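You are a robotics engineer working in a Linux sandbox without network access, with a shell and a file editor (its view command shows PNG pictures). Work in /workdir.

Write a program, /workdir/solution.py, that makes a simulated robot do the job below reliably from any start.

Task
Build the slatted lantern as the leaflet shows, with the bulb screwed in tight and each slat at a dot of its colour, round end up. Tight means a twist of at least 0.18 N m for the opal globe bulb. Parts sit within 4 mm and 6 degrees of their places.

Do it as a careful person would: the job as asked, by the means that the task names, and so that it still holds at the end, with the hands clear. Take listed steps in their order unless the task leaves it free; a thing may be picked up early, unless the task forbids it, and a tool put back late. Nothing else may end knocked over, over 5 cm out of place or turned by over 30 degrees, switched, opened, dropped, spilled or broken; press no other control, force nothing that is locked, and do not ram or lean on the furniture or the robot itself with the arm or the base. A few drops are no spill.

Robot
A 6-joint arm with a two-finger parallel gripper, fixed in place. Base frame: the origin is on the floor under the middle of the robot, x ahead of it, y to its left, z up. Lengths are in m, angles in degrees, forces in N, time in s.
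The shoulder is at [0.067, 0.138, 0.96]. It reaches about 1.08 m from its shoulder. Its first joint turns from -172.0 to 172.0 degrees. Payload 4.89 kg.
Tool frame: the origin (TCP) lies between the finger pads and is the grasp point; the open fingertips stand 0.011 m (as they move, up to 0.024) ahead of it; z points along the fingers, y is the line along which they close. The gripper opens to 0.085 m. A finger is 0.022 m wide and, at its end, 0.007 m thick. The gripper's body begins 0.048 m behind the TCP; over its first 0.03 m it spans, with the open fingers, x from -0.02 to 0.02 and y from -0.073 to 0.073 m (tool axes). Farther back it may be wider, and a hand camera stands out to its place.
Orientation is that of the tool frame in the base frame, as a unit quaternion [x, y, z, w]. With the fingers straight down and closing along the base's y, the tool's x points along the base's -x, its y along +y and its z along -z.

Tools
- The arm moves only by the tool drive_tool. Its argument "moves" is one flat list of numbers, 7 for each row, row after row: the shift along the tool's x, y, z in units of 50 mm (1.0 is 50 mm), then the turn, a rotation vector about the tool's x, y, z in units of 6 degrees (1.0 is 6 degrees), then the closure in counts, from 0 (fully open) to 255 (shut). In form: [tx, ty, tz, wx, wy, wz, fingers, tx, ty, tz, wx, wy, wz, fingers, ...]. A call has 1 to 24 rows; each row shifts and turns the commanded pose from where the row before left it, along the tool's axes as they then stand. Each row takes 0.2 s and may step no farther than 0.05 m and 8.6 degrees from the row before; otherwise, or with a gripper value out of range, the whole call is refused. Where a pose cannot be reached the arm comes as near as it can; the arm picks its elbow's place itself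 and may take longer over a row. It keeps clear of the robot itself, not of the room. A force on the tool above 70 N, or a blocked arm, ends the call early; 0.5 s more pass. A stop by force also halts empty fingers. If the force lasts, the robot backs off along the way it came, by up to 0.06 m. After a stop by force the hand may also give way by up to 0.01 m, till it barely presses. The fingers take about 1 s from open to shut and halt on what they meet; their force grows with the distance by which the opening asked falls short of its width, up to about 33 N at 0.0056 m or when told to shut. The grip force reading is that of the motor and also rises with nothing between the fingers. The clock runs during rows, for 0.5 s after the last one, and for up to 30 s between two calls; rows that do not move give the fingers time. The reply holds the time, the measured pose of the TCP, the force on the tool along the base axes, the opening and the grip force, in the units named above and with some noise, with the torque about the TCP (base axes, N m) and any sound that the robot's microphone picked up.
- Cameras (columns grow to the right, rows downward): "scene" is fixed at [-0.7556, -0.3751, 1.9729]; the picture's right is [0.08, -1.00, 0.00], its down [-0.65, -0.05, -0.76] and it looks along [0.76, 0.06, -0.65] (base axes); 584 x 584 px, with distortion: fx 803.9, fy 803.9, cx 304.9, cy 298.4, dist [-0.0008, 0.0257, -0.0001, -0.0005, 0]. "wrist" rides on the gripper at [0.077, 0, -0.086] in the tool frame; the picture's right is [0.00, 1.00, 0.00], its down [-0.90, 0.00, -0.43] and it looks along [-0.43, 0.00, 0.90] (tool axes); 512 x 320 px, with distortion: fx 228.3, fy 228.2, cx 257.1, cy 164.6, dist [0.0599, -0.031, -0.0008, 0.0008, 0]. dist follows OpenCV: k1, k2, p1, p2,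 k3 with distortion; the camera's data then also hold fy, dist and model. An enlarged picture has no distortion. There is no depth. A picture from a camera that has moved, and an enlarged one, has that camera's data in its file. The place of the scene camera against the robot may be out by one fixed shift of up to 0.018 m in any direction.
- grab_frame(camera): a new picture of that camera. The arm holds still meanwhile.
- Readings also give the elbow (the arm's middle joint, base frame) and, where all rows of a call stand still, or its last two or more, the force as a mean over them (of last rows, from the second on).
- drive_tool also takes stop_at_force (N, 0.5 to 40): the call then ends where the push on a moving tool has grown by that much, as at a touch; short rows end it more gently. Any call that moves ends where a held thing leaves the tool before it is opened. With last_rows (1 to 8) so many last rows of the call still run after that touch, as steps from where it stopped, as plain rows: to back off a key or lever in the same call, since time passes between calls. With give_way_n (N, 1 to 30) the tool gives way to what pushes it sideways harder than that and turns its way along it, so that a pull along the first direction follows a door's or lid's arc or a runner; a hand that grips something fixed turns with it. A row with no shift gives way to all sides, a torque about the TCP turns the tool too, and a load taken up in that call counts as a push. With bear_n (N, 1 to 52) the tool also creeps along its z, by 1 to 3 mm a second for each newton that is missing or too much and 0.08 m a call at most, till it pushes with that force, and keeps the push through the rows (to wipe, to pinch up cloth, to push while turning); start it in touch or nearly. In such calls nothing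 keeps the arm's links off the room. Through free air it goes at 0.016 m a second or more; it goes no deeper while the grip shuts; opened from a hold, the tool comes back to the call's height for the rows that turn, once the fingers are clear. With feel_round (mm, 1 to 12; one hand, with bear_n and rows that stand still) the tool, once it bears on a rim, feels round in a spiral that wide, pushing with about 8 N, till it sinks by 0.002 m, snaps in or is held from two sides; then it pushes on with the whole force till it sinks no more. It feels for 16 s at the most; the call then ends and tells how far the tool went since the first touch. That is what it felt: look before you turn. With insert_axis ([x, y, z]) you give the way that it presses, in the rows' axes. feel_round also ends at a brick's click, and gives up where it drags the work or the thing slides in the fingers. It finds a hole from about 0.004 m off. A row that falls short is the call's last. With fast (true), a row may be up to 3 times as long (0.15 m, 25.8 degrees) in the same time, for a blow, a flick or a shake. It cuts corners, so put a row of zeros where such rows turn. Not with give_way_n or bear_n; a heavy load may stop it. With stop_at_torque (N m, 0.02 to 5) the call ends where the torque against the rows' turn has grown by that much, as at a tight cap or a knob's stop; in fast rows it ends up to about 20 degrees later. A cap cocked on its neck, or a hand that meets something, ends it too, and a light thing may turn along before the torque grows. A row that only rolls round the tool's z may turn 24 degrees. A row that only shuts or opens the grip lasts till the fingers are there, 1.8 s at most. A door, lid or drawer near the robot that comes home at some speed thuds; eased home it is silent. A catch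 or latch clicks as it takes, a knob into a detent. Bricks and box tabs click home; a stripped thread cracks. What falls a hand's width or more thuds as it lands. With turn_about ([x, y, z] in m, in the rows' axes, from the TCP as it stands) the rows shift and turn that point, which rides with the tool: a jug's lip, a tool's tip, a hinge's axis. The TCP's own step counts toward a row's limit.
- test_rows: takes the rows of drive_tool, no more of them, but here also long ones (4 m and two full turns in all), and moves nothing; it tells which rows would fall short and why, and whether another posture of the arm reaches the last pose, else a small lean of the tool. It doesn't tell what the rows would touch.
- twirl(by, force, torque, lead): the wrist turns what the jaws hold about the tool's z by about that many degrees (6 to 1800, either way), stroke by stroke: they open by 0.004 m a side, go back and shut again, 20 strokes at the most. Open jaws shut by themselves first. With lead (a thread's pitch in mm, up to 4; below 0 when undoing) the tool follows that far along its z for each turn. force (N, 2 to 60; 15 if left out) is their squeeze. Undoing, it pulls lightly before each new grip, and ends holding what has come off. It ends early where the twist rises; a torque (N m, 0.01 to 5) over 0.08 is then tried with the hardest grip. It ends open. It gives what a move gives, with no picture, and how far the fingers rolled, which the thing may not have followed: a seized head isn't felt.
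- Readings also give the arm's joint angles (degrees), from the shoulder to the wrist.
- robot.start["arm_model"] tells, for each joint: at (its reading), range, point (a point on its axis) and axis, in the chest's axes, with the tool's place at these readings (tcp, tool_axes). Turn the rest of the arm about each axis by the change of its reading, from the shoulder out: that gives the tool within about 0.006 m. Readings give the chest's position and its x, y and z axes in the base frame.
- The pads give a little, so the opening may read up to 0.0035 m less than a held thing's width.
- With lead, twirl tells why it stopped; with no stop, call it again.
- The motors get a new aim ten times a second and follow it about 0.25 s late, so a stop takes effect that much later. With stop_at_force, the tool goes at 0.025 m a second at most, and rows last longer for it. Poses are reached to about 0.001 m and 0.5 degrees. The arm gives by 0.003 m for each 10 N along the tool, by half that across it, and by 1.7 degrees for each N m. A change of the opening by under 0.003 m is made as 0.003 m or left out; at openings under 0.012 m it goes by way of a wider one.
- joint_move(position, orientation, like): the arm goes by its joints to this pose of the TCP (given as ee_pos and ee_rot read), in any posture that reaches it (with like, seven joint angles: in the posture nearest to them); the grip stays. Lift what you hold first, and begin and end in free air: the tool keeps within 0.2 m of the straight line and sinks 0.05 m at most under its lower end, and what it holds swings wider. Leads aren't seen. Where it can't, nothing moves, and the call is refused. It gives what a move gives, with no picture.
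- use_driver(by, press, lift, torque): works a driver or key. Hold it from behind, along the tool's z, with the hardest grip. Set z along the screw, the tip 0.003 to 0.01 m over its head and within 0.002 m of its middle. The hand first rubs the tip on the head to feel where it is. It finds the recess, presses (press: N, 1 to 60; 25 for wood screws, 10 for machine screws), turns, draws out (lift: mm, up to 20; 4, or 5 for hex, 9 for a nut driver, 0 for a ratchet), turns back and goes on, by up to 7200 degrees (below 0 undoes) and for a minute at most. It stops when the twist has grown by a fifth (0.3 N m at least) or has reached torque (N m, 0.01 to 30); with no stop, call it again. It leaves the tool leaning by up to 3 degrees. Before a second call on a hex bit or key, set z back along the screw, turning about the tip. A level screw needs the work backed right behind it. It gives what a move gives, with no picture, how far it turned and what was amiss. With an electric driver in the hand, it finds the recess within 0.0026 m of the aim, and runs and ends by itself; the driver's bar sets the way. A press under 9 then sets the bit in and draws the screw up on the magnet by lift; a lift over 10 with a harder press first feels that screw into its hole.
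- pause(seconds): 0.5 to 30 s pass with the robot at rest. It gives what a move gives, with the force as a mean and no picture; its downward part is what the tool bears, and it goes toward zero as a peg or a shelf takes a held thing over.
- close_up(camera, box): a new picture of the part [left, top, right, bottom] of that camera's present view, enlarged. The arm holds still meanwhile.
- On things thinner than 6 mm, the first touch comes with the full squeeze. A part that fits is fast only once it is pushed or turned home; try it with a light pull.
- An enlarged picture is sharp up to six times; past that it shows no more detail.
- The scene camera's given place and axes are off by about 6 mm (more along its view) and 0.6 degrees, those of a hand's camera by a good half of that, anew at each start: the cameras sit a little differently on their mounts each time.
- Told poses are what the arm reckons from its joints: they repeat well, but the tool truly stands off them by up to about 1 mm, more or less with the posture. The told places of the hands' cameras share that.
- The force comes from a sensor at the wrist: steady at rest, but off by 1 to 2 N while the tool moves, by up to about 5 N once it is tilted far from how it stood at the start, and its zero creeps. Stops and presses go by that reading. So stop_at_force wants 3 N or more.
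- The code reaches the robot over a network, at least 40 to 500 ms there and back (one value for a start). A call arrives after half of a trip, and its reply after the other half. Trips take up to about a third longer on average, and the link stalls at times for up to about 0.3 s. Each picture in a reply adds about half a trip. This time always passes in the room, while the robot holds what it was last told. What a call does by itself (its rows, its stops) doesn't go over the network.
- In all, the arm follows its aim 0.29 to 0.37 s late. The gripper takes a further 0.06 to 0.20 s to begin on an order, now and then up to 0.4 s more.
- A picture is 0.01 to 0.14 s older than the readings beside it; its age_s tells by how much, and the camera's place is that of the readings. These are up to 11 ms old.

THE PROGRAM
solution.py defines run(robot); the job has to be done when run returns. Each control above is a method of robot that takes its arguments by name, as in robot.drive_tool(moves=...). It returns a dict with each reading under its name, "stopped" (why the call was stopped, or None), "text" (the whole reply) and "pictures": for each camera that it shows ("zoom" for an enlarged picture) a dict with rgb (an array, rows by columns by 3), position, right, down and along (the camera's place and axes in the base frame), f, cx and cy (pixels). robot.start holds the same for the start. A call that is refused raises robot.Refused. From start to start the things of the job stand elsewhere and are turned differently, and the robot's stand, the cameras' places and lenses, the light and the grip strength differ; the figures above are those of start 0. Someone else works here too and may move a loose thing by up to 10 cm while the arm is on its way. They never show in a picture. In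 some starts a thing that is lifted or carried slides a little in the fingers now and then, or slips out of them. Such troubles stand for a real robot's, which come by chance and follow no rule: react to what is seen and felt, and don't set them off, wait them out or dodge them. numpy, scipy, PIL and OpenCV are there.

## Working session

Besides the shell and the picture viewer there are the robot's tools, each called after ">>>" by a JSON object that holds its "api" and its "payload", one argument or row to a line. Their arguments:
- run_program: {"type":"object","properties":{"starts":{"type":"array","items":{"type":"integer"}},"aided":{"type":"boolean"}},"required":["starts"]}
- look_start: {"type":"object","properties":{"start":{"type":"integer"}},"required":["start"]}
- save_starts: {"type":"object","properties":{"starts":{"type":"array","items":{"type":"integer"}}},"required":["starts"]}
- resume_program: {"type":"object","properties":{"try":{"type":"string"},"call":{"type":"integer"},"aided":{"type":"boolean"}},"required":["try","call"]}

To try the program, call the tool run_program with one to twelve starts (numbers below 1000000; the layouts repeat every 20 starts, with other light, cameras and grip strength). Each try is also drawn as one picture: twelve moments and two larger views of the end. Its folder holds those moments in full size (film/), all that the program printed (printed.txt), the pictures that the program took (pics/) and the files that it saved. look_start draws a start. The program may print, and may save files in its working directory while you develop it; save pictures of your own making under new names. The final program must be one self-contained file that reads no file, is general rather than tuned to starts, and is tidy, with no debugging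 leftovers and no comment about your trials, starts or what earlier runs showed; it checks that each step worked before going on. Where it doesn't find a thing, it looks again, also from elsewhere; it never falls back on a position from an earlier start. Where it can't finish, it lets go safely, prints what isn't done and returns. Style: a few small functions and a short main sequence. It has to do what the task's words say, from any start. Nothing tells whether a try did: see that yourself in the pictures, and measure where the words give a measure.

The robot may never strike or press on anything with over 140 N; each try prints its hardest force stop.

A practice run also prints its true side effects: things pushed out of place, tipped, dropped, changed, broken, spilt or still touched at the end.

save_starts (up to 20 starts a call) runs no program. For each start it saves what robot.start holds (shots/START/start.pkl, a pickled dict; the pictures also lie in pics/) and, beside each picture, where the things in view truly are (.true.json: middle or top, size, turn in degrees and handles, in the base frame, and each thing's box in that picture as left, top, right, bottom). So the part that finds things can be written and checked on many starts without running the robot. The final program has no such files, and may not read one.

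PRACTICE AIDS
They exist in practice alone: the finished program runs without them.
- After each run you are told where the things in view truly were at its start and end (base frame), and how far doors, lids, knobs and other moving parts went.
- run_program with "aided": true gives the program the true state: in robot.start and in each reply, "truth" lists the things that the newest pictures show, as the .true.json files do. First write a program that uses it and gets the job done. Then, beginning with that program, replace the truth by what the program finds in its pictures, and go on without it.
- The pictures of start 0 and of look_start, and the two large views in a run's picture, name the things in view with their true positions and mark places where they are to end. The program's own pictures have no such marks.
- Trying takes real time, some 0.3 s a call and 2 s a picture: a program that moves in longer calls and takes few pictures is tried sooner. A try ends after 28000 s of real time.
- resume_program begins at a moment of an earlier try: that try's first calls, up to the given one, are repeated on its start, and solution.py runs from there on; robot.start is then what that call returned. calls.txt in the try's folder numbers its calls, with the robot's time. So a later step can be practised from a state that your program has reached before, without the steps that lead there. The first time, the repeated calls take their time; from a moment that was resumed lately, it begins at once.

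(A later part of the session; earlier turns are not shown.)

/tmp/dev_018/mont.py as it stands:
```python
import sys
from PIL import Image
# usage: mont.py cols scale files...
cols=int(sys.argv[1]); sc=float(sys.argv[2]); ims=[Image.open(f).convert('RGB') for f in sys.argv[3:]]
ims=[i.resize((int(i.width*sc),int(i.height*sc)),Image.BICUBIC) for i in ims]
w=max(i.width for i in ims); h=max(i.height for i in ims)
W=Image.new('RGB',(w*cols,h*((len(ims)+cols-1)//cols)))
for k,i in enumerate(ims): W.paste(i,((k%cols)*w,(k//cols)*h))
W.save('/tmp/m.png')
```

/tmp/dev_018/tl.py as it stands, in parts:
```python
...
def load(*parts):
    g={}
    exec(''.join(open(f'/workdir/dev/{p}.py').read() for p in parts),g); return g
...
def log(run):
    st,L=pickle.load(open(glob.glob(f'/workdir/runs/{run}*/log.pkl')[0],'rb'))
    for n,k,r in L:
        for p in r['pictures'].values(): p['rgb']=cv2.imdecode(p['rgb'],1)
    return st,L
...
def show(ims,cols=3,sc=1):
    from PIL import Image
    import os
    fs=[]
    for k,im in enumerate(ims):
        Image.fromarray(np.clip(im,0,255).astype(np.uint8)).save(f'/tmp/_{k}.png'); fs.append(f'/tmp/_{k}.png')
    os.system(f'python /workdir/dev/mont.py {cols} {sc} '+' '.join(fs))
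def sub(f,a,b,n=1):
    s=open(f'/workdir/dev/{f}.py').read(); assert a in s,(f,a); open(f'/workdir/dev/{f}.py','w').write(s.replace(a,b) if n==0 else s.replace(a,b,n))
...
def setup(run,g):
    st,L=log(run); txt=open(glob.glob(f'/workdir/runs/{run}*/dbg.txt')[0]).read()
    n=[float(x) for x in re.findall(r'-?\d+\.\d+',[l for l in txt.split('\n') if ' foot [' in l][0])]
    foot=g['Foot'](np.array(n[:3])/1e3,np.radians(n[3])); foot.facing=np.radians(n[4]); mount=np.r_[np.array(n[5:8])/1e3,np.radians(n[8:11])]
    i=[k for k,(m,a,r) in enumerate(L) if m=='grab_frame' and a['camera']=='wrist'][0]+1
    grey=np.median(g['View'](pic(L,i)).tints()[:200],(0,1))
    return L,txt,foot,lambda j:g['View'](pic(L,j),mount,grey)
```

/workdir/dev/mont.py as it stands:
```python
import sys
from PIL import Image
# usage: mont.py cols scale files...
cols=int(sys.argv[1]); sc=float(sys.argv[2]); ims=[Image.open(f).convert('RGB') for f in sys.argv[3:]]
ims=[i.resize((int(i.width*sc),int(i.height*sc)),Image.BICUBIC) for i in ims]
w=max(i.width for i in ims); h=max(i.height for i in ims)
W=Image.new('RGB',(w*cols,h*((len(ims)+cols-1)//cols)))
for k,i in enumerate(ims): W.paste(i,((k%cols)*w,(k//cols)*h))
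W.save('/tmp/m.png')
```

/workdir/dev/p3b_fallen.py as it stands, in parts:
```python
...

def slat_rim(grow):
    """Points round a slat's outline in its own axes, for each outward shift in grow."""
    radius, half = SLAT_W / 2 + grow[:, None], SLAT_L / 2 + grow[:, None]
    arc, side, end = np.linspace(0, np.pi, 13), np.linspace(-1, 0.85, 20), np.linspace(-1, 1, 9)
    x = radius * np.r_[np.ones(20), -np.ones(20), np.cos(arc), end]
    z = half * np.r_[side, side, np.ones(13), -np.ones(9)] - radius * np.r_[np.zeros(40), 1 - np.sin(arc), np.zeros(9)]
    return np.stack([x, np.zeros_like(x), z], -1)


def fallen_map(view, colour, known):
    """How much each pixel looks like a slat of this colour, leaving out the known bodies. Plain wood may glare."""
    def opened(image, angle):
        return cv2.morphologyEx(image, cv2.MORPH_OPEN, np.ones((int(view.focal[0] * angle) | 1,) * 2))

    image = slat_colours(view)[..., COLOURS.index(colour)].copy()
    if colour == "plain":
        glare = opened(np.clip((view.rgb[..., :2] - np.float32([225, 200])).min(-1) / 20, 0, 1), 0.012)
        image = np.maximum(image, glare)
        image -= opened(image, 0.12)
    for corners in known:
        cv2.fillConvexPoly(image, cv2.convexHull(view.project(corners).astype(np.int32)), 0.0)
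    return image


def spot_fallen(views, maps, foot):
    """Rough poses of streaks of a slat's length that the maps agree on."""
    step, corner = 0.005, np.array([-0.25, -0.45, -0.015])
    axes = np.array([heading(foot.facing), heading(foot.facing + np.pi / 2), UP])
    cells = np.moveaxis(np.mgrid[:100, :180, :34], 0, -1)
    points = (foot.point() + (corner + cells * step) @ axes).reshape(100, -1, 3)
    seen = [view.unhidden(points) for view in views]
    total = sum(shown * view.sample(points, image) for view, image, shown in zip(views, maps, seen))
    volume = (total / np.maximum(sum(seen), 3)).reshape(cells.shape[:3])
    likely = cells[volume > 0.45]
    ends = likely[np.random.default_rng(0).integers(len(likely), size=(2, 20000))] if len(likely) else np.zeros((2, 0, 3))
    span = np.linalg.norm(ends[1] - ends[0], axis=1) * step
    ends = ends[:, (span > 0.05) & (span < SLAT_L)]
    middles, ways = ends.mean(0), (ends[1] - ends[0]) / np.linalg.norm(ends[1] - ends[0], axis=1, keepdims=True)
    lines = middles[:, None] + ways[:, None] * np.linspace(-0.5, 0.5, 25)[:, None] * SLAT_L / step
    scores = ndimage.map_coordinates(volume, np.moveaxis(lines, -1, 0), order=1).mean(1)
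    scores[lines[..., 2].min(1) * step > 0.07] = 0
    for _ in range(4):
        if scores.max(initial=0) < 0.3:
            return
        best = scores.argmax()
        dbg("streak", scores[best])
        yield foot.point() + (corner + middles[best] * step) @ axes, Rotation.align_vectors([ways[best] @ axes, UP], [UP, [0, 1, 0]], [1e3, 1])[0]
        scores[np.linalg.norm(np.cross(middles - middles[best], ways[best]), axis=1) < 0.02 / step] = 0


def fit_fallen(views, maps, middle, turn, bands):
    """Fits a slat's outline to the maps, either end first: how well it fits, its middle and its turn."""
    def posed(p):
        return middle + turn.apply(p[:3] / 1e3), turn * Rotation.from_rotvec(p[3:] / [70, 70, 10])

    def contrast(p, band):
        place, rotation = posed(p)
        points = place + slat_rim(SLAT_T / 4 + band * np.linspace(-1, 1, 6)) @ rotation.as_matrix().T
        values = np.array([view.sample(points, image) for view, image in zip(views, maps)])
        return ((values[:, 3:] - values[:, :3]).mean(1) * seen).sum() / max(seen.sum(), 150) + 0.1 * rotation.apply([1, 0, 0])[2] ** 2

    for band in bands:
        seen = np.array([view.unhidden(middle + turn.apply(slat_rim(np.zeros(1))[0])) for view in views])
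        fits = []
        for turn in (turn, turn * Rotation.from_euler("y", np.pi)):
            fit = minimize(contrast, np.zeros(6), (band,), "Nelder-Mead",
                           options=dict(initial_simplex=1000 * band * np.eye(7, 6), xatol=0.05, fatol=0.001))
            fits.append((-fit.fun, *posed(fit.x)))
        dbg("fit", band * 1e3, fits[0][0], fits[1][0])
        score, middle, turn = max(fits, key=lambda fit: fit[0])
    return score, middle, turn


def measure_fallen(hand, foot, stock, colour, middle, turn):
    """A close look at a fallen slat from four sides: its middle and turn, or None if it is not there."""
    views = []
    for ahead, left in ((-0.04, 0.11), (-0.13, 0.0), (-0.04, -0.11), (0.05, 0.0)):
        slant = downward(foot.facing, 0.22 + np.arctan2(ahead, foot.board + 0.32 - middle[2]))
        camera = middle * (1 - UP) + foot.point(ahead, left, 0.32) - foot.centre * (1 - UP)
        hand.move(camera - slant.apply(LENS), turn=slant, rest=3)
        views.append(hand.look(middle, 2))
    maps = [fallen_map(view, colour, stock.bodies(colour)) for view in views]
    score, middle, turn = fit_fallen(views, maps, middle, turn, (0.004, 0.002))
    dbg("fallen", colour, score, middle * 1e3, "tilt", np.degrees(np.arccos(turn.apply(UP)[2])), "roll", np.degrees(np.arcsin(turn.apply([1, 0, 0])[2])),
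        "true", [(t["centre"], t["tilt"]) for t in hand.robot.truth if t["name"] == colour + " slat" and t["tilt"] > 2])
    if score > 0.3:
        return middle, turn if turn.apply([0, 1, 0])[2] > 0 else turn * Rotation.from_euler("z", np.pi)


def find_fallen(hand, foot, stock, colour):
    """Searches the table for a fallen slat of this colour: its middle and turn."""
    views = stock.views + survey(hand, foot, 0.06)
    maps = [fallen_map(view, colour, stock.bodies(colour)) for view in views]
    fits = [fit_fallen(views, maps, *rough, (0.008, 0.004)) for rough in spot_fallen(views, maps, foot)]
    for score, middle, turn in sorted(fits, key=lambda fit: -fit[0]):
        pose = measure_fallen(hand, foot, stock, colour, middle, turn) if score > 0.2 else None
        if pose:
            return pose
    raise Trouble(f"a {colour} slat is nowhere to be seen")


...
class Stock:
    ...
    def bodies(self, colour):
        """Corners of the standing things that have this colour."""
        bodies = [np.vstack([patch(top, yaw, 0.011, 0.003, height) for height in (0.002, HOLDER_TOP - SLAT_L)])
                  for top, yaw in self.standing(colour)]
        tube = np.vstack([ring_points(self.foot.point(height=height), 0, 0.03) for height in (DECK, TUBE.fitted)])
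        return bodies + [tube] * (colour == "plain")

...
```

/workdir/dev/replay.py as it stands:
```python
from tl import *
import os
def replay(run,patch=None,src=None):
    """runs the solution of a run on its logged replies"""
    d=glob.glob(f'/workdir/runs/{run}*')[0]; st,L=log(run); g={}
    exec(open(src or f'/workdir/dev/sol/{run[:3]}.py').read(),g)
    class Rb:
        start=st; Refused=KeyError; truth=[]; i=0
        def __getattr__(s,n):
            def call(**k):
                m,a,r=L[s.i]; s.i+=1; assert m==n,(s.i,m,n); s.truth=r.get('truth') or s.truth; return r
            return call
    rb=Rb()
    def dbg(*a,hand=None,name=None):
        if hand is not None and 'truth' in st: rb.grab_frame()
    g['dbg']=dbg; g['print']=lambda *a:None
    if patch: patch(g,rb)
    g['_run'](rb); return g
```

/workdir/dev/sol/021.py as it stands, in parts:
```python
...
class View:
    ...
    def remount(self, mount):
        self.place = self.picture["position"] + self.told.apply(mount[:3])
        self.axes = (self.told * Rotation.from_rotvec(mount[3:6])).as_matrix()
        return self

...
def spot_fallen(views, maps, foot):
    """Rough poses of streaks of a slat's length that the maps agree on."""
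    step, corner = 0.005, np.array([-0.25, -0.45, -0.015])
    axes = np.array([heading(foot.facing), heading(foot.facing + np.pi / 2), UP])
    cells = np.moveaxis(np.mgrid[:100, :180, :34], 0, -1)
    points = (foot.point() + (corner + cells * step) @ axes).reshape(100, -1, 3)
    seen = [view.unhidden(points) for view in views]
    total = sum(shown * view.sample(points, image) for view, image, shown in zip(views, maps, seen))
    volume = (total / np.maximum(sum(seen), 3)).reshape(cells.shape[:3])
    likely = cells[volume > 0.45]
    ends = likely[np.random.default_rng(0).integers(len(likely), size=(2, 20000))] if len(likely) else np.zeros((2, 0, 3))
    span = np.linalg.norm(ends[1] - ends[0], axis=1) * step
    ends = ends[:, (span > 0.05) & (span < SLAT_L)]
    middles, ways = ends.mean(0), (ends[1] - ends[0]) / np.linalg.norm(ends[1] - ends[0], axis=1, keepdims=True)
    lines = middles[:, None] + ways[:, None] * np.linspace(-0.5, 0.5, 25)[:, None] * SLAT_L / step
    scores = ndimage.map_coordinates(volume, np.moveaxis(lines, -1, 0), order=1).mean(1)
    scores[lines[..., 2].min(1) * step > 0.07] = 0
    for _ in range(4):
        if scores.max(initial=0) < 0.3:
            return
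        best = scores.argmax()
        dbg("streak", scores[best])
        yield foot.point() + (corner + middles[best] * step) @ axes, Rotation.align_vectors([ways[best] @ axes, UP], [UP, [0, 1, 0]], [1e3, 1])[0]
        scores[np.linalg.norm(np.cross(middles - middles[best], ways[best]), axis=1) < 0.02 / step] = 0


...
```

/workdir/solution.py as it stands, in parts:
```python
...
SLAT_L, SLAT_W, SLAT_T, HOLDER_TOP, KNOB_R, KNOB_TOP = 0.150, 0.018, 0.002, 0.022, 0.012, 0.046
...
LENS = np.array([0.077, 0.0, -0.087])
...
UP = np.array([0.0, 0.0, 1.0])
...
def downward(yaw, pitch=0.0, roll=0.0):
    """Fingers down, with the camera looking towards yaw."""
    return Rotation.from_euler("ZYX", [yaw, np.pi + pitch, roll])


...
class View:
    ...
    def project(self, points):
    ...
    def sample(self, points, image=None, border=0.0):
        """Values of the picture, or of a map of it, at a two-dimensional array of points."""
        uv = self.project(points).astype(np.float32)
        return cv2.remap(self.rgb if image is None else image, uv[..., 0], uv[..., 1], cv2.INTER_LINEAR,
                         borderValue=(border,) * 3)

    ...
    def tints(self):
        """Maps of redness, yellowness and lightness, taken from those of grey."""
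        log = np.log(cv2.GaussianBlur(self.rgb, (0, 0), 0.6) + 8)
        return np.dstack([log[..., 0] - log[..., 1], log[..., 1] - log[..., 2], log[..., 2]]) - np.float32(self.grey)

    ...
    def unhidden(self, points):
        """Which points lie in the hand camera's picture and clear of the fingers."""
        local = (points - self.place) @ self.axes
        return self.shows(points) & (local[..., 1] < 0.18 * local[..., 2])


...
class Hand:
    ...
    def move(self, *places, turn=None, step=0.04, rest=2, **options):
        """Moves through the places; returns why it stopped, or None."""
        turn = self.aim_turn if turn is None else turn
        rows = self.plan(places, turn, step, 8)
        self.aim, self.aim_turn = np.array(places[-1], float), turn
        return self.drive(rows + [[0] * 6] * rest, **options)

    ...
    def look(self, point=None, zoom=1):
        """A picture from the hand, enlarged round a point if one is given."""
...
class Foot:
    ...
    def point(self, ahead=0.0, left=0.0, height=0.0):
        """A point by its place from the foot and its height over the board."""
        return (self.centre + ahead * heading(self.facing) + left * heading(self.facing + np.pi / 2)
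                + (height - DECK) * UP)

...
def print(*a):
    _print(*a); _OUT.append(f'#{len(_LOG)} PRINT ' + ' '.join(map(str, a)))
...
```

```bash
cd /workdir; sed -i "s#f'/workdir/dev/sol/{run\[:3\]}.py'#d+'/solution.py'#" dev/replay.py; rm -r dev/sol; /tmp/py - <<'E'
from tl import *
s=open('dev/p3b_fallen.py').read()
a=s.index('def fit_fallen'); b=s.index('def find_fallen')
s=s[:a]+'''def fit_fallen(views, maps, middle, turn, bands):
    """Fits a slat's outline to the steps in the maps, either end first: how well it fits, its middle and its turn."""
    def posed(p):
        return middle + turn.apply(p[:3] / 1e3), lying(turn.apply([p[3] / 70, p[4] / 70, 1]))

    def contrast(p, band):
        place, rotation = posed(p)
        points = place + slat_rim(SLAT_T / 4 + band * np.linspace(-1, 1, 6)) @ rotation.as_matrix().T
        values = np.array([view.sample(points, image) for view, image in zip(views, maps)])
        steps = (values[:, :3] - values[:, 3:]).mean(1)
        steps = np.tanh(np.linalg.norm(steps, axis=-1) / 0.3) if steps.ndim == 3 else steps
        return -(steps * seen).sum() / max(seen.sum(), 150)

    for band in bands:
        seen = np.array([view.unhidden(middle + turn.apply(slat_rim(np.zeros(1))[0])) for view in views])
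        fits = []
        for turn in (turn, lying(-turn.apply(UP))):
            fit = minimize(contrast, np.zeros(5), (band,), "Nelder-Mead",
                           options=dict(initial_simplex=1000 * band * np.eye(6, 5), xatol=0.05, fatol=0.001))
            fits.append((-fit.fun, *posed(fit.x)))
        dbg("fit", band * 1e3, fits[0][0], fits[1][0])
        score, middle, turn = max(fits, key=lambda fit: fit[0])
    return score, middle, turn


def measure_fallen(hand, foot, stock, colour, middle, turn):
    """A close look at a fallen slat from four sides: its middle and turn, or None if it is not there."""
    views = []
    for ahead, left in ((0.05, 0.0), (-0.04, 0.11), (-0.04, -0.11), (-0.13, 0.0)):
        slant = downward(foot.facing, 0.22 + np.arctan2(ahead, foot.board + 0.32 - middle[2]))
        camera = middle * (1 - UP) + foot.point(ahead, left, 0.32) - foot.centre * (1 - UP)
        hand.move(camera - slant.apply(LENS), turn=slant, rest=3)
        views.append(hand.look(middle, 2))
    maps = [fallen_map(view, colour, stock.bodies(colour)) for view in views]
    likeness, middle, turn = fit_fallen(views, maps, middle, turn, [0.004])
    score, middle, turn = fit_fallen(views, [view.tints() for view in views], middle, turn, [0.003, 0.0015])
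    dbg("fallen", colour, likeness, score, middle * 1e3, "tilt", np.degrees(np.arccos(turn.apply(UP)[2])), "way", np.degrees(np.arctan2(*turn.apply(UP)[1::-1])),
        "true", [(t["centre"], t["tilt"], t["yaw"]) for t in hand.robot.truth if t["name"] == colour + " slat" and t["tilt"] > 2])
    if likeness > 0.2 and score > 0.5:
        return middle, turn


'''+s[b:]
s=s.replace('''def slat_rim(grow):''','''def lying(way):
    """The turn of a slat that lies or leans face up with its round end this way."""
    return Rotation.from_euler("ZX", [np.arctan2(way[1], way[0]) + np.pi / 2, np.arctan2(np.hypot(*way[:2]), way[2])])


def slat_rim(grow):''')
s=s.replace("Rotation.align_vectors([ways[best] @ axes, UP], [UP, [0, 1, 0]], [1e3, 1])[0]","lying(ways[best] @ axes)")
open('dev/p3b_fallen.py','w').write(s)
g=load('p1_view','p2_hand','p3_find','p3b_fallen')
t=g['lying'](np.array([.6,.3,.2])); print(t.as_matrix().T)
E
cat > /tmp/f2.py <<'E'
from tl import *
g=load('p1_view','p2_hand','p3_find','p3b_fallen'); F=[]; g['dbg']=lambda *a,**k:F.append(a[2:]); R=g['Rotation']; UP=g['UP']
ims=[]
for f in sorted(glob.glob('/tmp/fall_*.pkl')):
  last=[]
  for d in pickle.load(open(f,'rb')):
    if any(np.linalg.norm(d['m']-m)<.003 for m in last): continue
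    last.append(d['m'])
    views=[g['View'](*v) for v in d['views']]; maps=[g['fallen_map'](v,d['colour'],d['bodies']) for v in views]
    l,m,t=g['fit_fallen'](views,maps,d['m'],g['lying'](R.from_quat(d['t']).apply(UP)),[.004])
    s,m,t=g['fit_fallen'](views,[v.tints() for v in views],m,t,[.003,.0015])
    T=min(d['truth'],key=lambda x:np.linalg.norm(x['centre']-m),default=dict(centre=np.zeros(3),tilt=0,yaw=0)); w=t.apply(UP)
    print(d['run'][4:],d['i'],d['colour'],'like %.2f score %.2f'%(l,s),np.array(F[-1]),'err',(m-T['centre'])*1e3,'old',(d['old'][1]-T['centre'])*1e3,'tilt %.1f/%d'%(np.degrees(np.arccos(w[2])),T['tilt']),'yaw %.1f'%((np.degrees(np.arctan2(w[1],w[0]))-T['yaw']+45)%90-45))
    im=views[1].rgb.copy(); 
    for p in views[1].project(m+t.apply(g['slat_rim'](np.zeros(1))[0])): cv2.circle(im,tuple(int(x) for x in p),1,(0,255,0),-1)
    cv2.putText(im,str(d['i']),(4,22),0,.8,(255,0,255),2); ims.append(im)
show(ims,5,.5)
E
time /tmp/py /tmp/f2.py
```

```text
[[-0.45  0.89  0.  ]
 [-0.26 -0.13  0.96]
 [ 0.86  0.43  0.29]]
start0 308 plain like 0.63 score 0.80 [0.8  0.77] err [ 0.29 -0.97  0.89] old [ 0.77 -1.46 -0.75] tilt 93.9/94 yaw 0.5
start0 356 plain like 0.72 score 0.71 [0.71 0.68] err [ 0.32 -1.18  0.92] old [ 0.62 -1.16 -0.12] tilt 90.0/90 yaw 0.2
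start0 565 plain like 0.67 score 0.75 [0.75 0.7 ] err [-0.15 -1.79  1.7 ] old [-0.15 -2.01  0.84] tilt 89.1/89 yaw -0.0
start0 634 plain like 0.38 score 0.68 [0.68 0.63] err [ 1.01 -1.23  0.65] old [ 1.82 -1.8  -0.34] tilt 90.3/90 yaw -0.3
start0 642 plain like 0.35 score 0.76 [0.76 0.71] err [ 0.78 -0.87  1.75] old [ 2.88 -2.1  -1.01] tilt 88.2/89 yaw -0.6
start0 650 plain like 0.12 score 0.25 [0.25 0.25] err [-51.49  23.01  20.55] old [-46.36  26.48  15.84] tilt 89.9/90 yaw 20.8
start0 658 plain like 0.08 score 0.38 [0.36 0.38] err [204.01 290.92 -21.15] old [208.73 294.04 -13.01] tilt 90.2/89 yaw -29.1
start2 193 red like 0.87 score 0.90 [0.9  0.81] err [-0.23  0.94  0.2 ] old [-0.32  0.85 -0.17] tilt 90.1/90 yaw -0.2
start2 522 plain like 0.50 score 0.55 [0.55 0.54] err [ 414.16 -460.52  847.56] old [ 413.85 -460.38  849.38] tilt 179.2/0 yaw -34.3
start2 621 plain like 0.11 score 0.23 [0.23 0.23] err [ 55.82 398.98  52.43] old [ 54.99 393.67  58.39] tilt 161.1/93 yaw 8.7
start2 629 plain like 0.15 score 0.28 [0.28 0.24] err [294.92  82.59  55.4 ] old [296.29  79.61  45.03] tilt 139.1/93 yaw -43.6
start2 637 plain like 0.08 score 0.21 [0.21 0.2 ] err [ 52.   383.47  83.65] old [ 54.09 387.46  66.84] tilt 155.5/93 yaw 28.6
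start2 645 plain like 0.13 score 0.25 [0.25 0.24] err [ 79.69 420.7   53.71] old [ 78.48 415.16  50.79] tilt 160.2/93 yaw 7.3
start2 682 plain like 0.08 score 0.22 [0.22 0.21] err [ 70.31 387.42  79.24] old [ 63.03 393.26  73.49] tilt 172.4/93 yaw -33.6
start2 690 plain like 0.10 score 0.30 [0.28 0.3 ] err [274.45  41.85  32.02] old [266.61  48.08  30.2 ] tilt 126.8/93 yaw 43.9
start2 698 plain like 0.12 score 0.30 [0.3  0.26] err [291.23  77.61  57.73] old [295.41  80.02  45.87] tilt 136.6/93 yaw -33.0
start2 706 plain like 0.12 score 0.25 [0.25 0.23] err [ 97.12 439.84  47.34] old [ 93.64 427.31  61.39] tilt 159.4/93 yaw 4.8
start2 833 plain like 0.82 score 0.93 [0.93 0.86] err [0.23 1.28 0.14] old [ 0.35  0.9  -0.08] tilt 103.8/104 yaw -0.0
start2 959 plain like 0.83 score 0.92 [0.92 0.86] err [0.43 0.81 0.47] old [-0.01  0.17  0.27] tilt 64.6/65 yaw -0.3
start2 1107 plain like 0.84 score 0.86 [0.86 0.8 ] err [0.78 2.07 0.7 ] old [0.53 1.58 2.14] tilt 92.3/93 yaw -0.7
start2 1133 plain like 0.86 score 0.91 [0.91 0.84] err [0.42 1.32 1.03] old [-0.05  1.17  0.65] tilt 64.4/64 yaw -0.0
start2 1253 blue like 0.53 score 0.58 [0.58 0.55] err [ 660.64 -100.19  846.21] old [661.62 -99.13 852.53] tilt 1.4/0 yaw -28.1
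start3 252 plain like 0.89 score 0.81 [0.81 0.73] err [-0.95 -1.3   1.39] old [-0.87 -1.32  0.87] tilt 90.1/90 yaw 0.1
start3 296 plain like 0.92 score 0.80 [0.8  0.72] err [-0.86 -1.01  1.68] old [-0.75 -1.07  1.43] tilt 90.2/90 yaw 0.5
start3 340 plain like 0.91 score 0.80 [0.8  0.72] err [-1.07 -0.77  1.61] old [-0.99 -0.81  0.98] tilt 90.2/90 yaw -0.4
start3 411 plain like 0.92 score 0.80 [0.8  0.72] err [-0.49 -0.78  1.35] old [-0.12 -0.6   0.79] tilt 90.2/90 yaw -0.2
start3 570 plain like 0.70 score 0.61 [0.61 0.59] err [-6.41 -8.86  2.13] old [-6.44 -8.81  2.14] tilt 90.0/90 yaw 0.2
start3 642 blue like 0.80 score 0.77 [0.77 0.76] err [-0.5  -0.14  1.06] old [-1.32 -0.58  0.74] tilt 30.8/31 yaw -0.6
start3 669 blue like 0.94 score 0.93 [0.93 0.88] err [-1.13 -0.89  1.18] old [-1.13 -0.6   2.04] tilt 64.5/64 yaw -0.0
start3 719 blue like 0.95 score 0.83 [0.83 0.77] err [-0.96 -0.63  0.88] old [-0.98 -0.63  1.7 ] tilt 90.8/90 yaw -0.3
real	0m27.901s
user	0m24.993s
sys	0m0.858s
```

View /tmp/m.png

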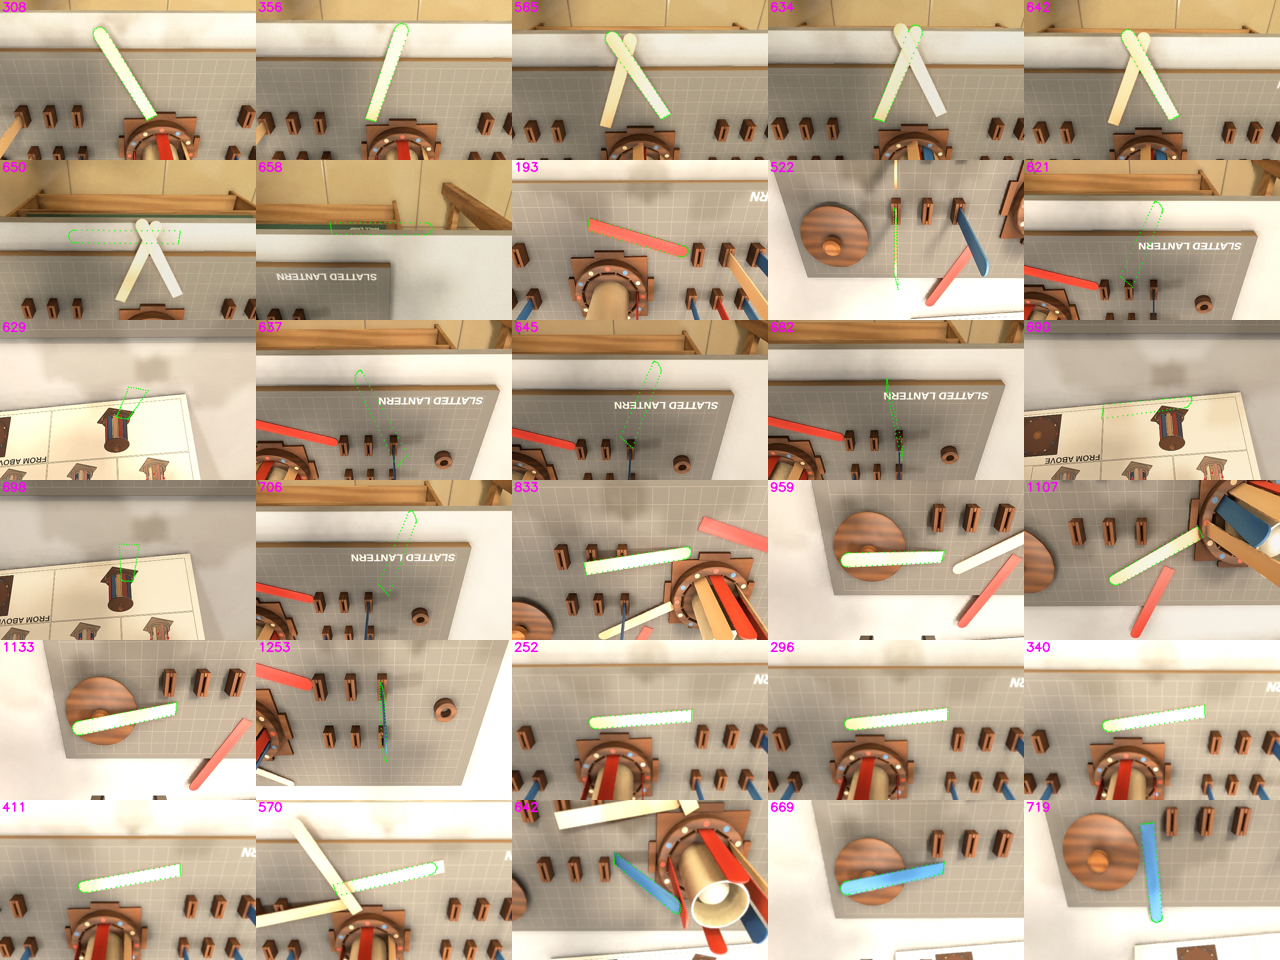

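```bash
cd /workdir; grep -v -E ' (aim|tip|fit|round|streak|ranked|slat|gripped|held|test_rows|carry)( |$)' runs/021_start2/dbg.txt | awk '{n=substr($1,2)+0; if(n>=500 && n<=1010 || n>1200)print}' | grep -v 'inserted' | grep -v STOP | cut -c1-170 | head -60
```

```text
#502 stock {'red': 0, 'plain': 1, 'blue': 4}
#502 SLOT 8 plain RESCUE
#522 fallen plain 0.36 [413.85 -460.38 849.38] tilt 179.30 roll -0.57 true []
#527 standing [0.00 1.00 1.00 0.00 1.00 1.00 0.00 0.00 0.00 0.00 0.00 0.00]
#539 stock {'red': 0, 'plain': 2, 'blue': 4}
#539 SLOT 8 plain 
#589 standing [0.00 1.00 1.00 0.00 1.00 1.00 0.00 0.00 0.26 0.00 0.00 0.00]
#601 stock {'red': 0, 'plain': 1, 'blue': 4}
#601 SLOT 8 plain RESCUE
#621 fallen plain 0.10 [565.99 -28.33 822.39] tilt 16.51 roll -10.17 true [([0.511, -0.422, 0.764], 93)]
#629 fallen plain 0.18 [807.29 -342.39 809.03] tilt 153.97 roll -17.69 true [([0.511, -0.422, 0.764], 93)]
#637 fallen plain 0.06 [565.09 -34.54 830.84] tilt 149.10 roll -4.02 true [([0.511, -0.422, 0.764], 93)]
#645 fallen plain 0.13 [589.48 -6.84 814.79] tilt 164.74 roll 10.95 true [([0.511, -0.422, 0.764], 93)]
#650 standing [0.00 1.00 1.00 0.00 1.00 1.00 0.00 0.00 0.35 0.00 0.00 0.00]
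#662 stock {'red': 0, 'plain': 1, 'blue': 4}
#662 SLOT 8 plain RESCUE
#682 fallen plain 0.11 [574.03 -28.74 837.49] tilt 12.70 roll -11.77 true [([0.511, -0.422, 0.764], 93)]
#690 fallen plain 0.07 [777.61 -373.92 794.20] tilt 125.12 roll -3.50 true [([0.511, -0.422, 0.764], 93)]
#698 fallen plain 0.15 [806.41 -341.98 809.87] tilt 154.66 roll 17.70 true [([0.511, -0.422, 0.764], 93)]
#706 fallen plain 0.07 [604.64 5.31 825.39] tilt 21.42 roll -8.62 true [([0.511, -0.422, 0.764], 93)]
#711 standing [0.00 1.00 1.00 0.00 1.00 1.00 0.00 0.00 0.35 0.00 0.00 0.00]
#723 stock {'red': 0, 'plain': 1, 'blue': 4}
#723 SLOT 8 plain 
#739 standing [0.00 1.00 1.00 0.00 1.00 1.00 0.00 0.01 0.04 0.00 0.00 0.00]
#751 stock {'red': 0, 'plain': 0, 'blue': 4}
#751 SLOT 0 blue 
#776 standing [1.00 1.00 1.00 0.00 1.00 1.00 0.00 0.00 0.32 0.00 0.00 0.00]
#776 SLOT 7 red RESCUE
#796 fallen red 0.80 [526.93 -206.19 759.97] tilt 90.34 roll 5.55 true [([0.567, -0.484, 0.76], 90), ([0.527, -0.207, 0.76], 90)]
#801 standing [1.00 1.00 1.00 0.00 1.00 1.00 0.00 0.01 0.25 0.00 0.00 0.00]
#813 stock {'red': 0, 'plain': 0, 'blue': 3}
#813 SLOT 8 plain RESCUE
#833 fallen plain 0.69 [435.35 -329.10 777.92] tilt 103.60 roll 6.44 true [([0.435, -0.33, 0.778], 104), ([0.511, -0.422, 0.764], 93)]
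#838 standing [1.00 1.00 1.00 0.00 1.00 1.00 0.00 0.00 0.32 0.00 0.00 0.00]
#850 stock {'red': 0, 'plain': 0, 'blue': 3}
#850 SLOT 3 blue 
#875 standing [1.00 1.00 1.00 0.98 1.00 1.00 0.00 0.01 0.33 0.00 0.00 0.00]
#875 SLOT 7 red RESCUE
#895 fallen red 0.80 [526.93 -206.24 759.65] tilt 90.24 roll 5.60 true [([0.567, -0.484, 0.76], 90), ([0.527, -0.207, 0.76], 90)]
#900 standing [1.00 1.00 1.00 0.99 1.00 1.00 0.00 0.00 0.20 0.00 0.00 0.00]
#912 stock {'red': 0, 'plain': 0, 'blue': 2}
#912 SLOT 8 plain RESCUE
#932 fallen plain 0.70 [435.76 -328.59 777.95] tilt 104.18 roll 7.46 true [([0.435, -0.33, 0.778], 104), ([0.511, -0.422, 0.764], 93)]
#933 edge grip [0.00 22.50 -55.00] tilt 16.10 rest -0.35
#938 at grip [0.47 -1.10 3.55] [0.00 0.90 0.80]
#959 fallen plain 0.68 [408.99 -529.83 792.27] tilt 65.24 roll -0.25 true [([0.409, -0.53, 0.792], 65), ([0.511, -0.422, 0.764], 93)]
#965 at grip [-0.26 -0.10 -0.10] [1.50 0.80 0.20]
#1205 stock {'red': 0, 'plain': 0, 'blue': 1}
#1205 SLOT 9 blue 
#1221 standing [1.00 1.00 1.00 0.98 1.00 1.00 1.00 0.00 0.00 0.00 0.00 0.00]
#1233 stock {'red': 0, 'plain': 0, 'blue': 0}
#1233 SLOT 9 blue RESCUE
#1253 fallen blue 0.43 [661.62 -99.13 852.53] tilt 177.86 roll 0.31 true []
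#1258 standing [1.00 1.00 1.00 0.99 1.00 1.00 1.00 0.00 0.00 0.00 0.00 0.00]
#1270 stock {'red': 0, 'plain': 0, 'blue': 0}
#1270 SLOT 9 blue RESCUE
#1290 fallen blue 0.43 [661.72 -99.32 852.44] tilt 177.90 roll 0.29 true []
#1295 standing [1.00 1.00 1.00 0.99 1.00 1.00 1.00 0.00 0.00 0.00 0.00 0.00]
#1307 stock {'red': 0, 'plain': 0, 'blue': 0}
#1307 PRINT not done: 5 of the slats are not in their slots
```

```bash
cd /workdir; cat > /tmp/a.py <<'E'
from tl import *
g=load('p1_view','p2_hand','p3_find','p3b_fallen'); g['dbg']=lambda *a,**k:None
L,txt,foot,Vw=setup('021_start2',g)
for j in (92,502,539,1205,1233):
    idx=[i for i in range(j-12,j+1) if L[i-1][0]=='grab_frame'][-6:]
    views=[Vw(i) for i in idx]
    print(j,idx,[(c,tuple((t[:2]*1e3).round())) for c,t in g['spot_slats'](views,foot)])
show([Vw(i).rgb for i in (496,498,500,502,597,599,601,603,605,607,609,611) if L[i-1][0]=='grab_frame'],4,.62)
E
/tmp/py /tmp/a.py | sed 's/np.float64//g'
```

```text
92 [82, 84, 86, 88, 90, 92] [('blue', ((475.0), (-403.0))), ('blue', ((659.0), (-221.0))), ('blue', ((719.0), (-161.0))), ('red', ((603.0), (-165.0))), ('red', ((419.0), (-347.0))), ('blue', ((663.0), (-105.0))), ('plain', ((359.0), (-407.0))), ('plain', ((413.0), (-459.0))), ('red', ((443.0), (-431.0))), ('red', ((687.0), (-189.0))), ('plain', ((389.0), (-377.0))), ('plain', ((633.0), (-133.0)))]
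502 [492, 494, 496, 498, 500, 502] [('blue', ((659.0), (-219.0))), ('blue', ((719.0), (-159.0))), ('blue', ((475.0), (-403.0))), ('blue', ((663.0), (-105.0))), ('plain', ((361.0), (-407.0))), ('plain', ((417.0), (-465.0)))]
539 [529, 531, 533, 535, 537, 539] [('blue', ((659.0), (-219.0))), ('blue', ((719.0), (-161.0))), ('blue', ((475.0), (-403.0))), ('blue', ((663.0), (-105.0))), ('plain', ((361.0), (-407.0))), ('plain', ((411.0), (-459.0)))]
1205 [1195, 1197, 1199, 1201, 1203, 1205] [('blue', ((663.0), (-105.0)))]
1233 [1223, 1225, 1227, 1229, 1231, 1233] [('blue', ((667.0), (-101.0)))]
```

View /tmp/m.png

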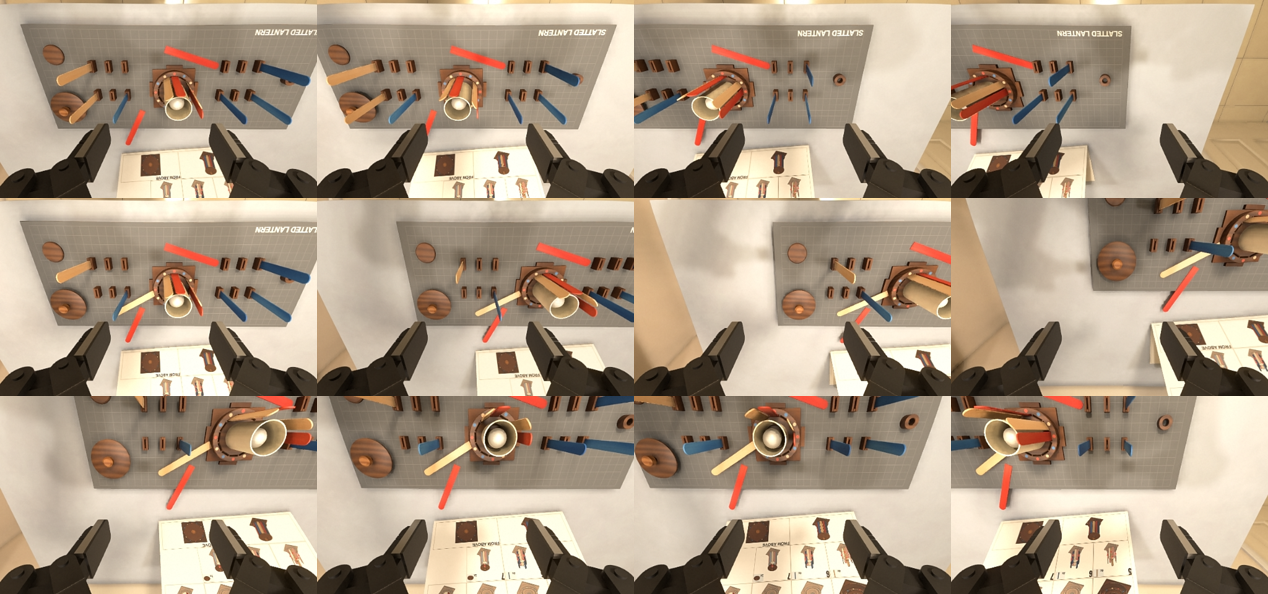

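```bash
cd /workdir; grep -E '^#(613|674) ' runs/021_start2/dbg.txt | tr '\n' ';'; cat > /tmp/a.py <<'E'
from tl import *
g=load('p1_view','p2_hand','p3_find','p3b_fallen'); g['dbg']=lambda *a,**k:print(*a)
L,txt,foot,Vw=setup('021_start2',g)
idx=[i for i in range(590,614) if L[i-1][0]=='grab_frame'][-12:]
views=[Vw(i) for i in idx]
tube = np.vstack([g['ring_points'](foot.point(height=height), 0, 0.03) for height in (.028,.126)])
maps=[g['fallen_map'](v,'plain',[tube]) for v in views]
show([np.dstack([m*255]*3) for m in maps],4,.5)
for m,t in g['spot_fallen'](views,maps,foot): print(m*1e3,t.apply([0,0,1]))
print([round(float(v.sample(np.array([[[.511,-.422,.764]]]),m)[0,0]),2) for v,m in zip(views,maps)], [bool(v.unhidden(np.array([.511,-.422,.764]))) for v in views])
E
/tmp/py /tmp/a.py; /tmp/py - <<'E'
from tl import *
for s in range(0,20,3):
    T=json.load(open(glob.glob(f'/workdir/shots/{s}/pics/*scene.true.json')[0])); T=T if isinstance(T,list) else T['things']
    print(s,sorted({t['name'] for t in T})) if s==0 else None
E
```

```text
#613 streak 0.85;#613 fit 8.00 0.51 0.52;#613 fit 4.00 0.33 0.32;#613 streak 0.82;#613 fit 8.00 0.41 0.53;#613 fit 4.00 0.24 0.35;#613 streak 0.80;#613 fit 8.00 0.48 0.51;#613 fit 4.00 0.29 0.39;#613 streak 0.78;#613 fit 8.00 0.44 0.39;#613 fit 4.00 0.38 0.30;#674 streak 0.75;#674 fit 8.00 0.41 0.25;#674 fit 4.00 0.28 0.23;#674 streak 0.74;#674 fit 8.00 0.47 0.47;#674 fit 4.00 0.23 0.32;#674 streak 0.73;#674 fit 8.00 0.46 0.43;#674 fit 4.00 0.21 0.26;#674 streak 0.70;#674 fit 8.00 0.39 0.40;#674 fit 4.00 0.28 0.28;streak 0.8617585787755749
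[593.62  -1.68 817.82] [-0.05 -0.2   0.98]
streak 0.813288437104815
[574.16 -17.58 822.82] [ 0.08  0.29 -0.96]
streak 0.7949496876817164
[ 803.81 -332.36  810.32] [ 0.38 -0.32 -0.87]
streak 0.7876334300037731
[609.53  10.69 832.82] [-0.32 -0.42  0.85]
[0.0, 0.0, 1.0, 1.0, 0.0, 1.0, 1.0, 1.0, 1.0, 1.0, 1.0, 0.0] [True, True, True, True, True, True, True, True, True, True, True, False]
0 ['blue slat', 'diffuser tube', 'lantern lid', 'opal globe bulb', 'plain slat', 'red slat']
```

View /tmp/m.png

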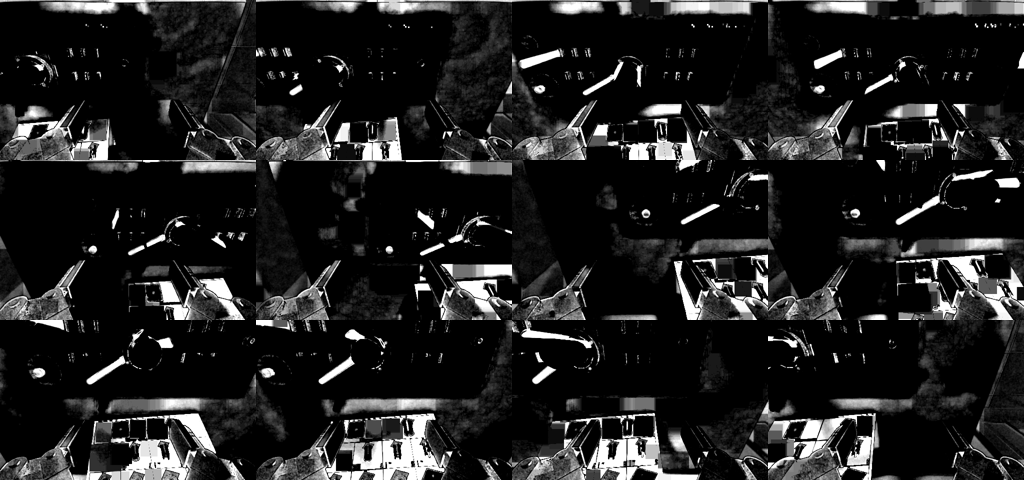

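```bash
cd /workdir; cat > /tmp/col2.py <<'E'
from replay import *
run=sys.argv[1]; out=[]
def patch(g,rb):
    sf=g['spot_fallen']; ff=g['find_fallen']; cur={}
    def find(hand,foot,stock,colour): cur.update(colour=colour,bodies=stock.bodies(colour),foot=(foot.centre,foot.angle,foot.facing)); return ff(hand,foot,stock,colour)
    def spot(views,maps,foot):
        T={}
        for n,k,r in L[max(0,rb.i-12):rb.i]:
            for x in r.get('truth',[]):
                if x['name']==cur['colour']+' slat' and x['tilt']>2: T[tuple(np.round(x['centre'],2))]=x
        out.append(dict(cur,run=run,i=rb.i,views=[(dict(v.picture,rgb=cv2.imencode('.png',v.picture['rgb'])[1]),np.r_[v.told.inv().apply(v.place-v.picture['position']),(v.told.inv()*g['Rotation'].from_matrix(v.axes)).as_rotvec()],v.grey) for v in views],truth=list(T.values())))
        return sf(views,maps,foot)
    g['spot_fallen']=spot; g['find_fallen']=find
L=pickle.load(open(glob.glob(f'/workdir/runs/{run}*/log.pkl')[0],'rb'))[1]
replay(run,patch); pickle.dump(out,open(f'/tmp/spot_{run}.pkl','wb')); print(run,len(out))
E
(for s in 0 2 3; do /tmp/py /tmp/col2.py 021_start$s 2>&1 | tail -1 & done; wait); /tmp/py - <<'E'
from tl import *
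ims=[]
for s in (0,1,2,3,5,9,12,17):
    st=pickle.load(open(f'/workdir/shots/{s}/start.pkl','rb')); g=load('p1_view'); v=g['View'](st['pictures']['scene'])
    T=json.load(open(glob.glob(f'/workdir/shots/{s}/pics/*scene.true.json')[0])); T=T if isinstance(T,list) else T['things']
    lid=np.array([t['centre'] for t in T if t['name']=='lantern lid'][0]); o=lid-.08*U+.304*V; o[2]=.75
    a,b=np.meshgrid(np.arange(.45,-.25,-.0025),np.arange(.5,-.5,-.0025),indexing='ij')
    im=v.sample(o+a[...,None]*U+b[...,None]*V); cv2.putText(im,f'{s} r={np.hypot(lid[0]-.06,lid[1]):.2f}',(4,22),0,.7,(255,0,255),2); ims.append(im)
show(ims,4,.8)
E
```

```text
021_start0 7
021_start3 8
021_start2 17
```

View /tmp/m.png

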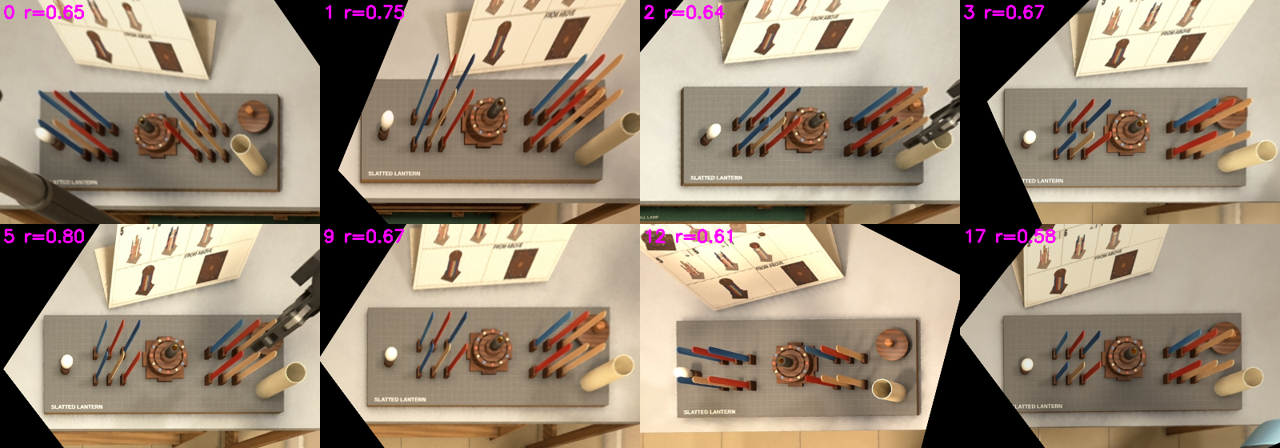

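```bash
cd /workdir; /tmp/py - <<'E'
from tl import *
sub('p3b_fallen','''    volume = (total / np.maximum(sum(seen), 3)).reshape(cells.shape[:3])
    likely = cells[volume > 0.45]''','''    volume = (total / (sum(seen) + 3)).reshape(cells.shape[:3])
    volume -= ndimage.uniform_filter(volume, (13, 13, 1))
    likely = cells[volume > 0.25]''')
sub('p3b_fallen','''    for _ in range(4):
        if scores.max(initial=0) < 0.3:''','''    for _ in range(6):
        if scores.max(initial=0) < 0.15:''')
sub('p3b_fallen','size=(2, 20000)','size=(2, 100000)')
E
cat > /tmp/s2.py <<'E'
from tl import *
g=load('p1_view','p2_hand','p3_find','p3b_fallen'); F=[]; g['dbg']=lambda *a,**k:F.append(a); R=g['Rotation']; UP=g['UP']
for f in sorted(glob.glob('/tmp/spot_*.pkl')):
  last=[]
  for d in pickle.load(open(f,'rb')):
    key=sorted(tuple(np.round(np.array(t['centre'])/.03)) for t in d['truth'])
    if key in last: continue
    last.append(key); t0=time.time()
    foot=g['Foot'](*d['foot'][:2]); foot.facing=d['foot'][2]
    views=[g['View'](dict(p,rgb=cv2.imdecode(p['rgb'],1)),m,gr) for p,m,gr in d['views']]; maps=[g['fallen_map'](v,d['colour'],d['bodies']) for v in views]
    tints=[v.tints() for v in views]; out=[]
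    for m,t in g['spot_fallen'](views,maps,foot):
        st=F[-1][1]; l,m,t=g['fit_fallen'](views,maps,m,t,[.008,.004]); s,m,t=g['fit_fallen'](views,tints,m,t,[.003])
        e=min([np.linalg.norm(x['centre']-m) for x in d['truth']],default=1)*1e3
        out.append(f'{"*" if e<15 else ""}{st:.2f}/{l:.2f}/{s:.2f}'+(f'({e:.0f})' if e<15 else ''))
    print(d['run'][4:],d['i'],d['colour'],len(d['truth']),' '.join(out),f'{time.time()-t0:.0f}s')
E
/tmp/py /tmp/s2.py
```

```text
start0 300 plain 1 0.41/0.46/0.53 0.41/0.47/0.53 *0.40/0.66/0.85(1) 0.36/0.40/0.45 0.30/0.35/0.40 0.28/0.17/0.38 9s
start0 348 plain 1 *0.42/0.63/0.74(3) 0.38/0.42/0.45 0.37/0.48/0.56 0.36/0.46/0.53 0.29/0.11/0.32 0.28/0.21/0.34 10s
start0 557 plain 2 *0.39/0.59/0.72(1) *0.34/0.59/0.76(2) 0.31/0.16/0.39 0.29/0.17/0.60 0.29/0.38/0.43 0.29/0.47/0.54 9s
start0 626 plain 2 *0.35/0.57/0.72(2) 0.32/0.32/0.34 0.31/0.27/0.31 *0.31/0.56/0.76(2) 0.31/0.19/0.40 0.27/0.32/0.41 10s
start2 185 red 1 *0.51/0.83/0.94(3) *0.47/0.87/0.96(1) *0.35/0.83/0.94(3) *0.28/0.81/0.94(3) *0.25/0.87/0.96(1) *0.25/0.82/0.94(3) 10s
start2 413 red 2 *0.49/0.86/0.96(1) *0.48/0.75/0.89(0) *0.46/0.86/0.96(1) *0.35/0.86/0.96(1) *0.30/0.86/0.96(1) *0.28/0.81/0.94(3) 10s
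start2 514 plain 0 0.48/0.50/0.64 0.34/0.39/0.52 0.32/0.34/0.37 0.31/0.28/0.36 0.31/0.35/0.37 0.31/0.17/0.41 10s
start2 613 plain 1 *0.40/0.51/0.72(1) 0.37/0.31/0.34 *0.35/0.51/0.72(2) 0.33/0.32/0.40 0.32/0.34/0.46 0.32/0.29/0.45 10s
start2 825 plain 2 *0.51/0.65/0.90(1) *0.48/0.66/0.93(1) *0.47/0.67/0.93(1) *0.44/0.66/0.90(1) *0.40/0.48/0.72(2) 0.40/0.42/0.69 10s
start2 1099 plain 2 *0.43/0.53/0.74(2) *0.38/0.53/0.74(2) 0.31/0.41/0.44 0.30/0.18/0.36 0.30/0.29/0.42 0.30/0.27/0.33 8s
start3 244 plain 1 *0.51/0.66/0.73(3) *0.47/0.69/0.76(3) *0.46/0.67/0.73(3) *0.43/0.67/0.76(3) 0.43/0.43/0.50 0.41/0.42/0.49 9s
start3 403 plain 1 *0.47/0.79/0.75(2) *0.46/0.79/0.75(2) *0.43/0.76/0.71(2) *0.39/0.76/0.71(2) *0.36/0.73/0.75(2) 0.32/0.30/0.53 10s
start3 562 plain 3 0.52/0.51/0.75 0.48/0.51/0.75 *0.47/0.55/0.84(5) *0.43/0.60/0.61(9) *0.40/0.60/0.65(2) *0.40/0.59/0.60(8) 8s
start3 634 blue 1 *0.47/0.54/0.72(2) *0.28/0.54/0.72(2) *0.19/0.54/0.73(3) 5s
start3 711 blue 1 *0.50/0.67/0.78(3) *0.36/0.69/0.78(2) *0.28/0.67/0.78(3) 5s
```

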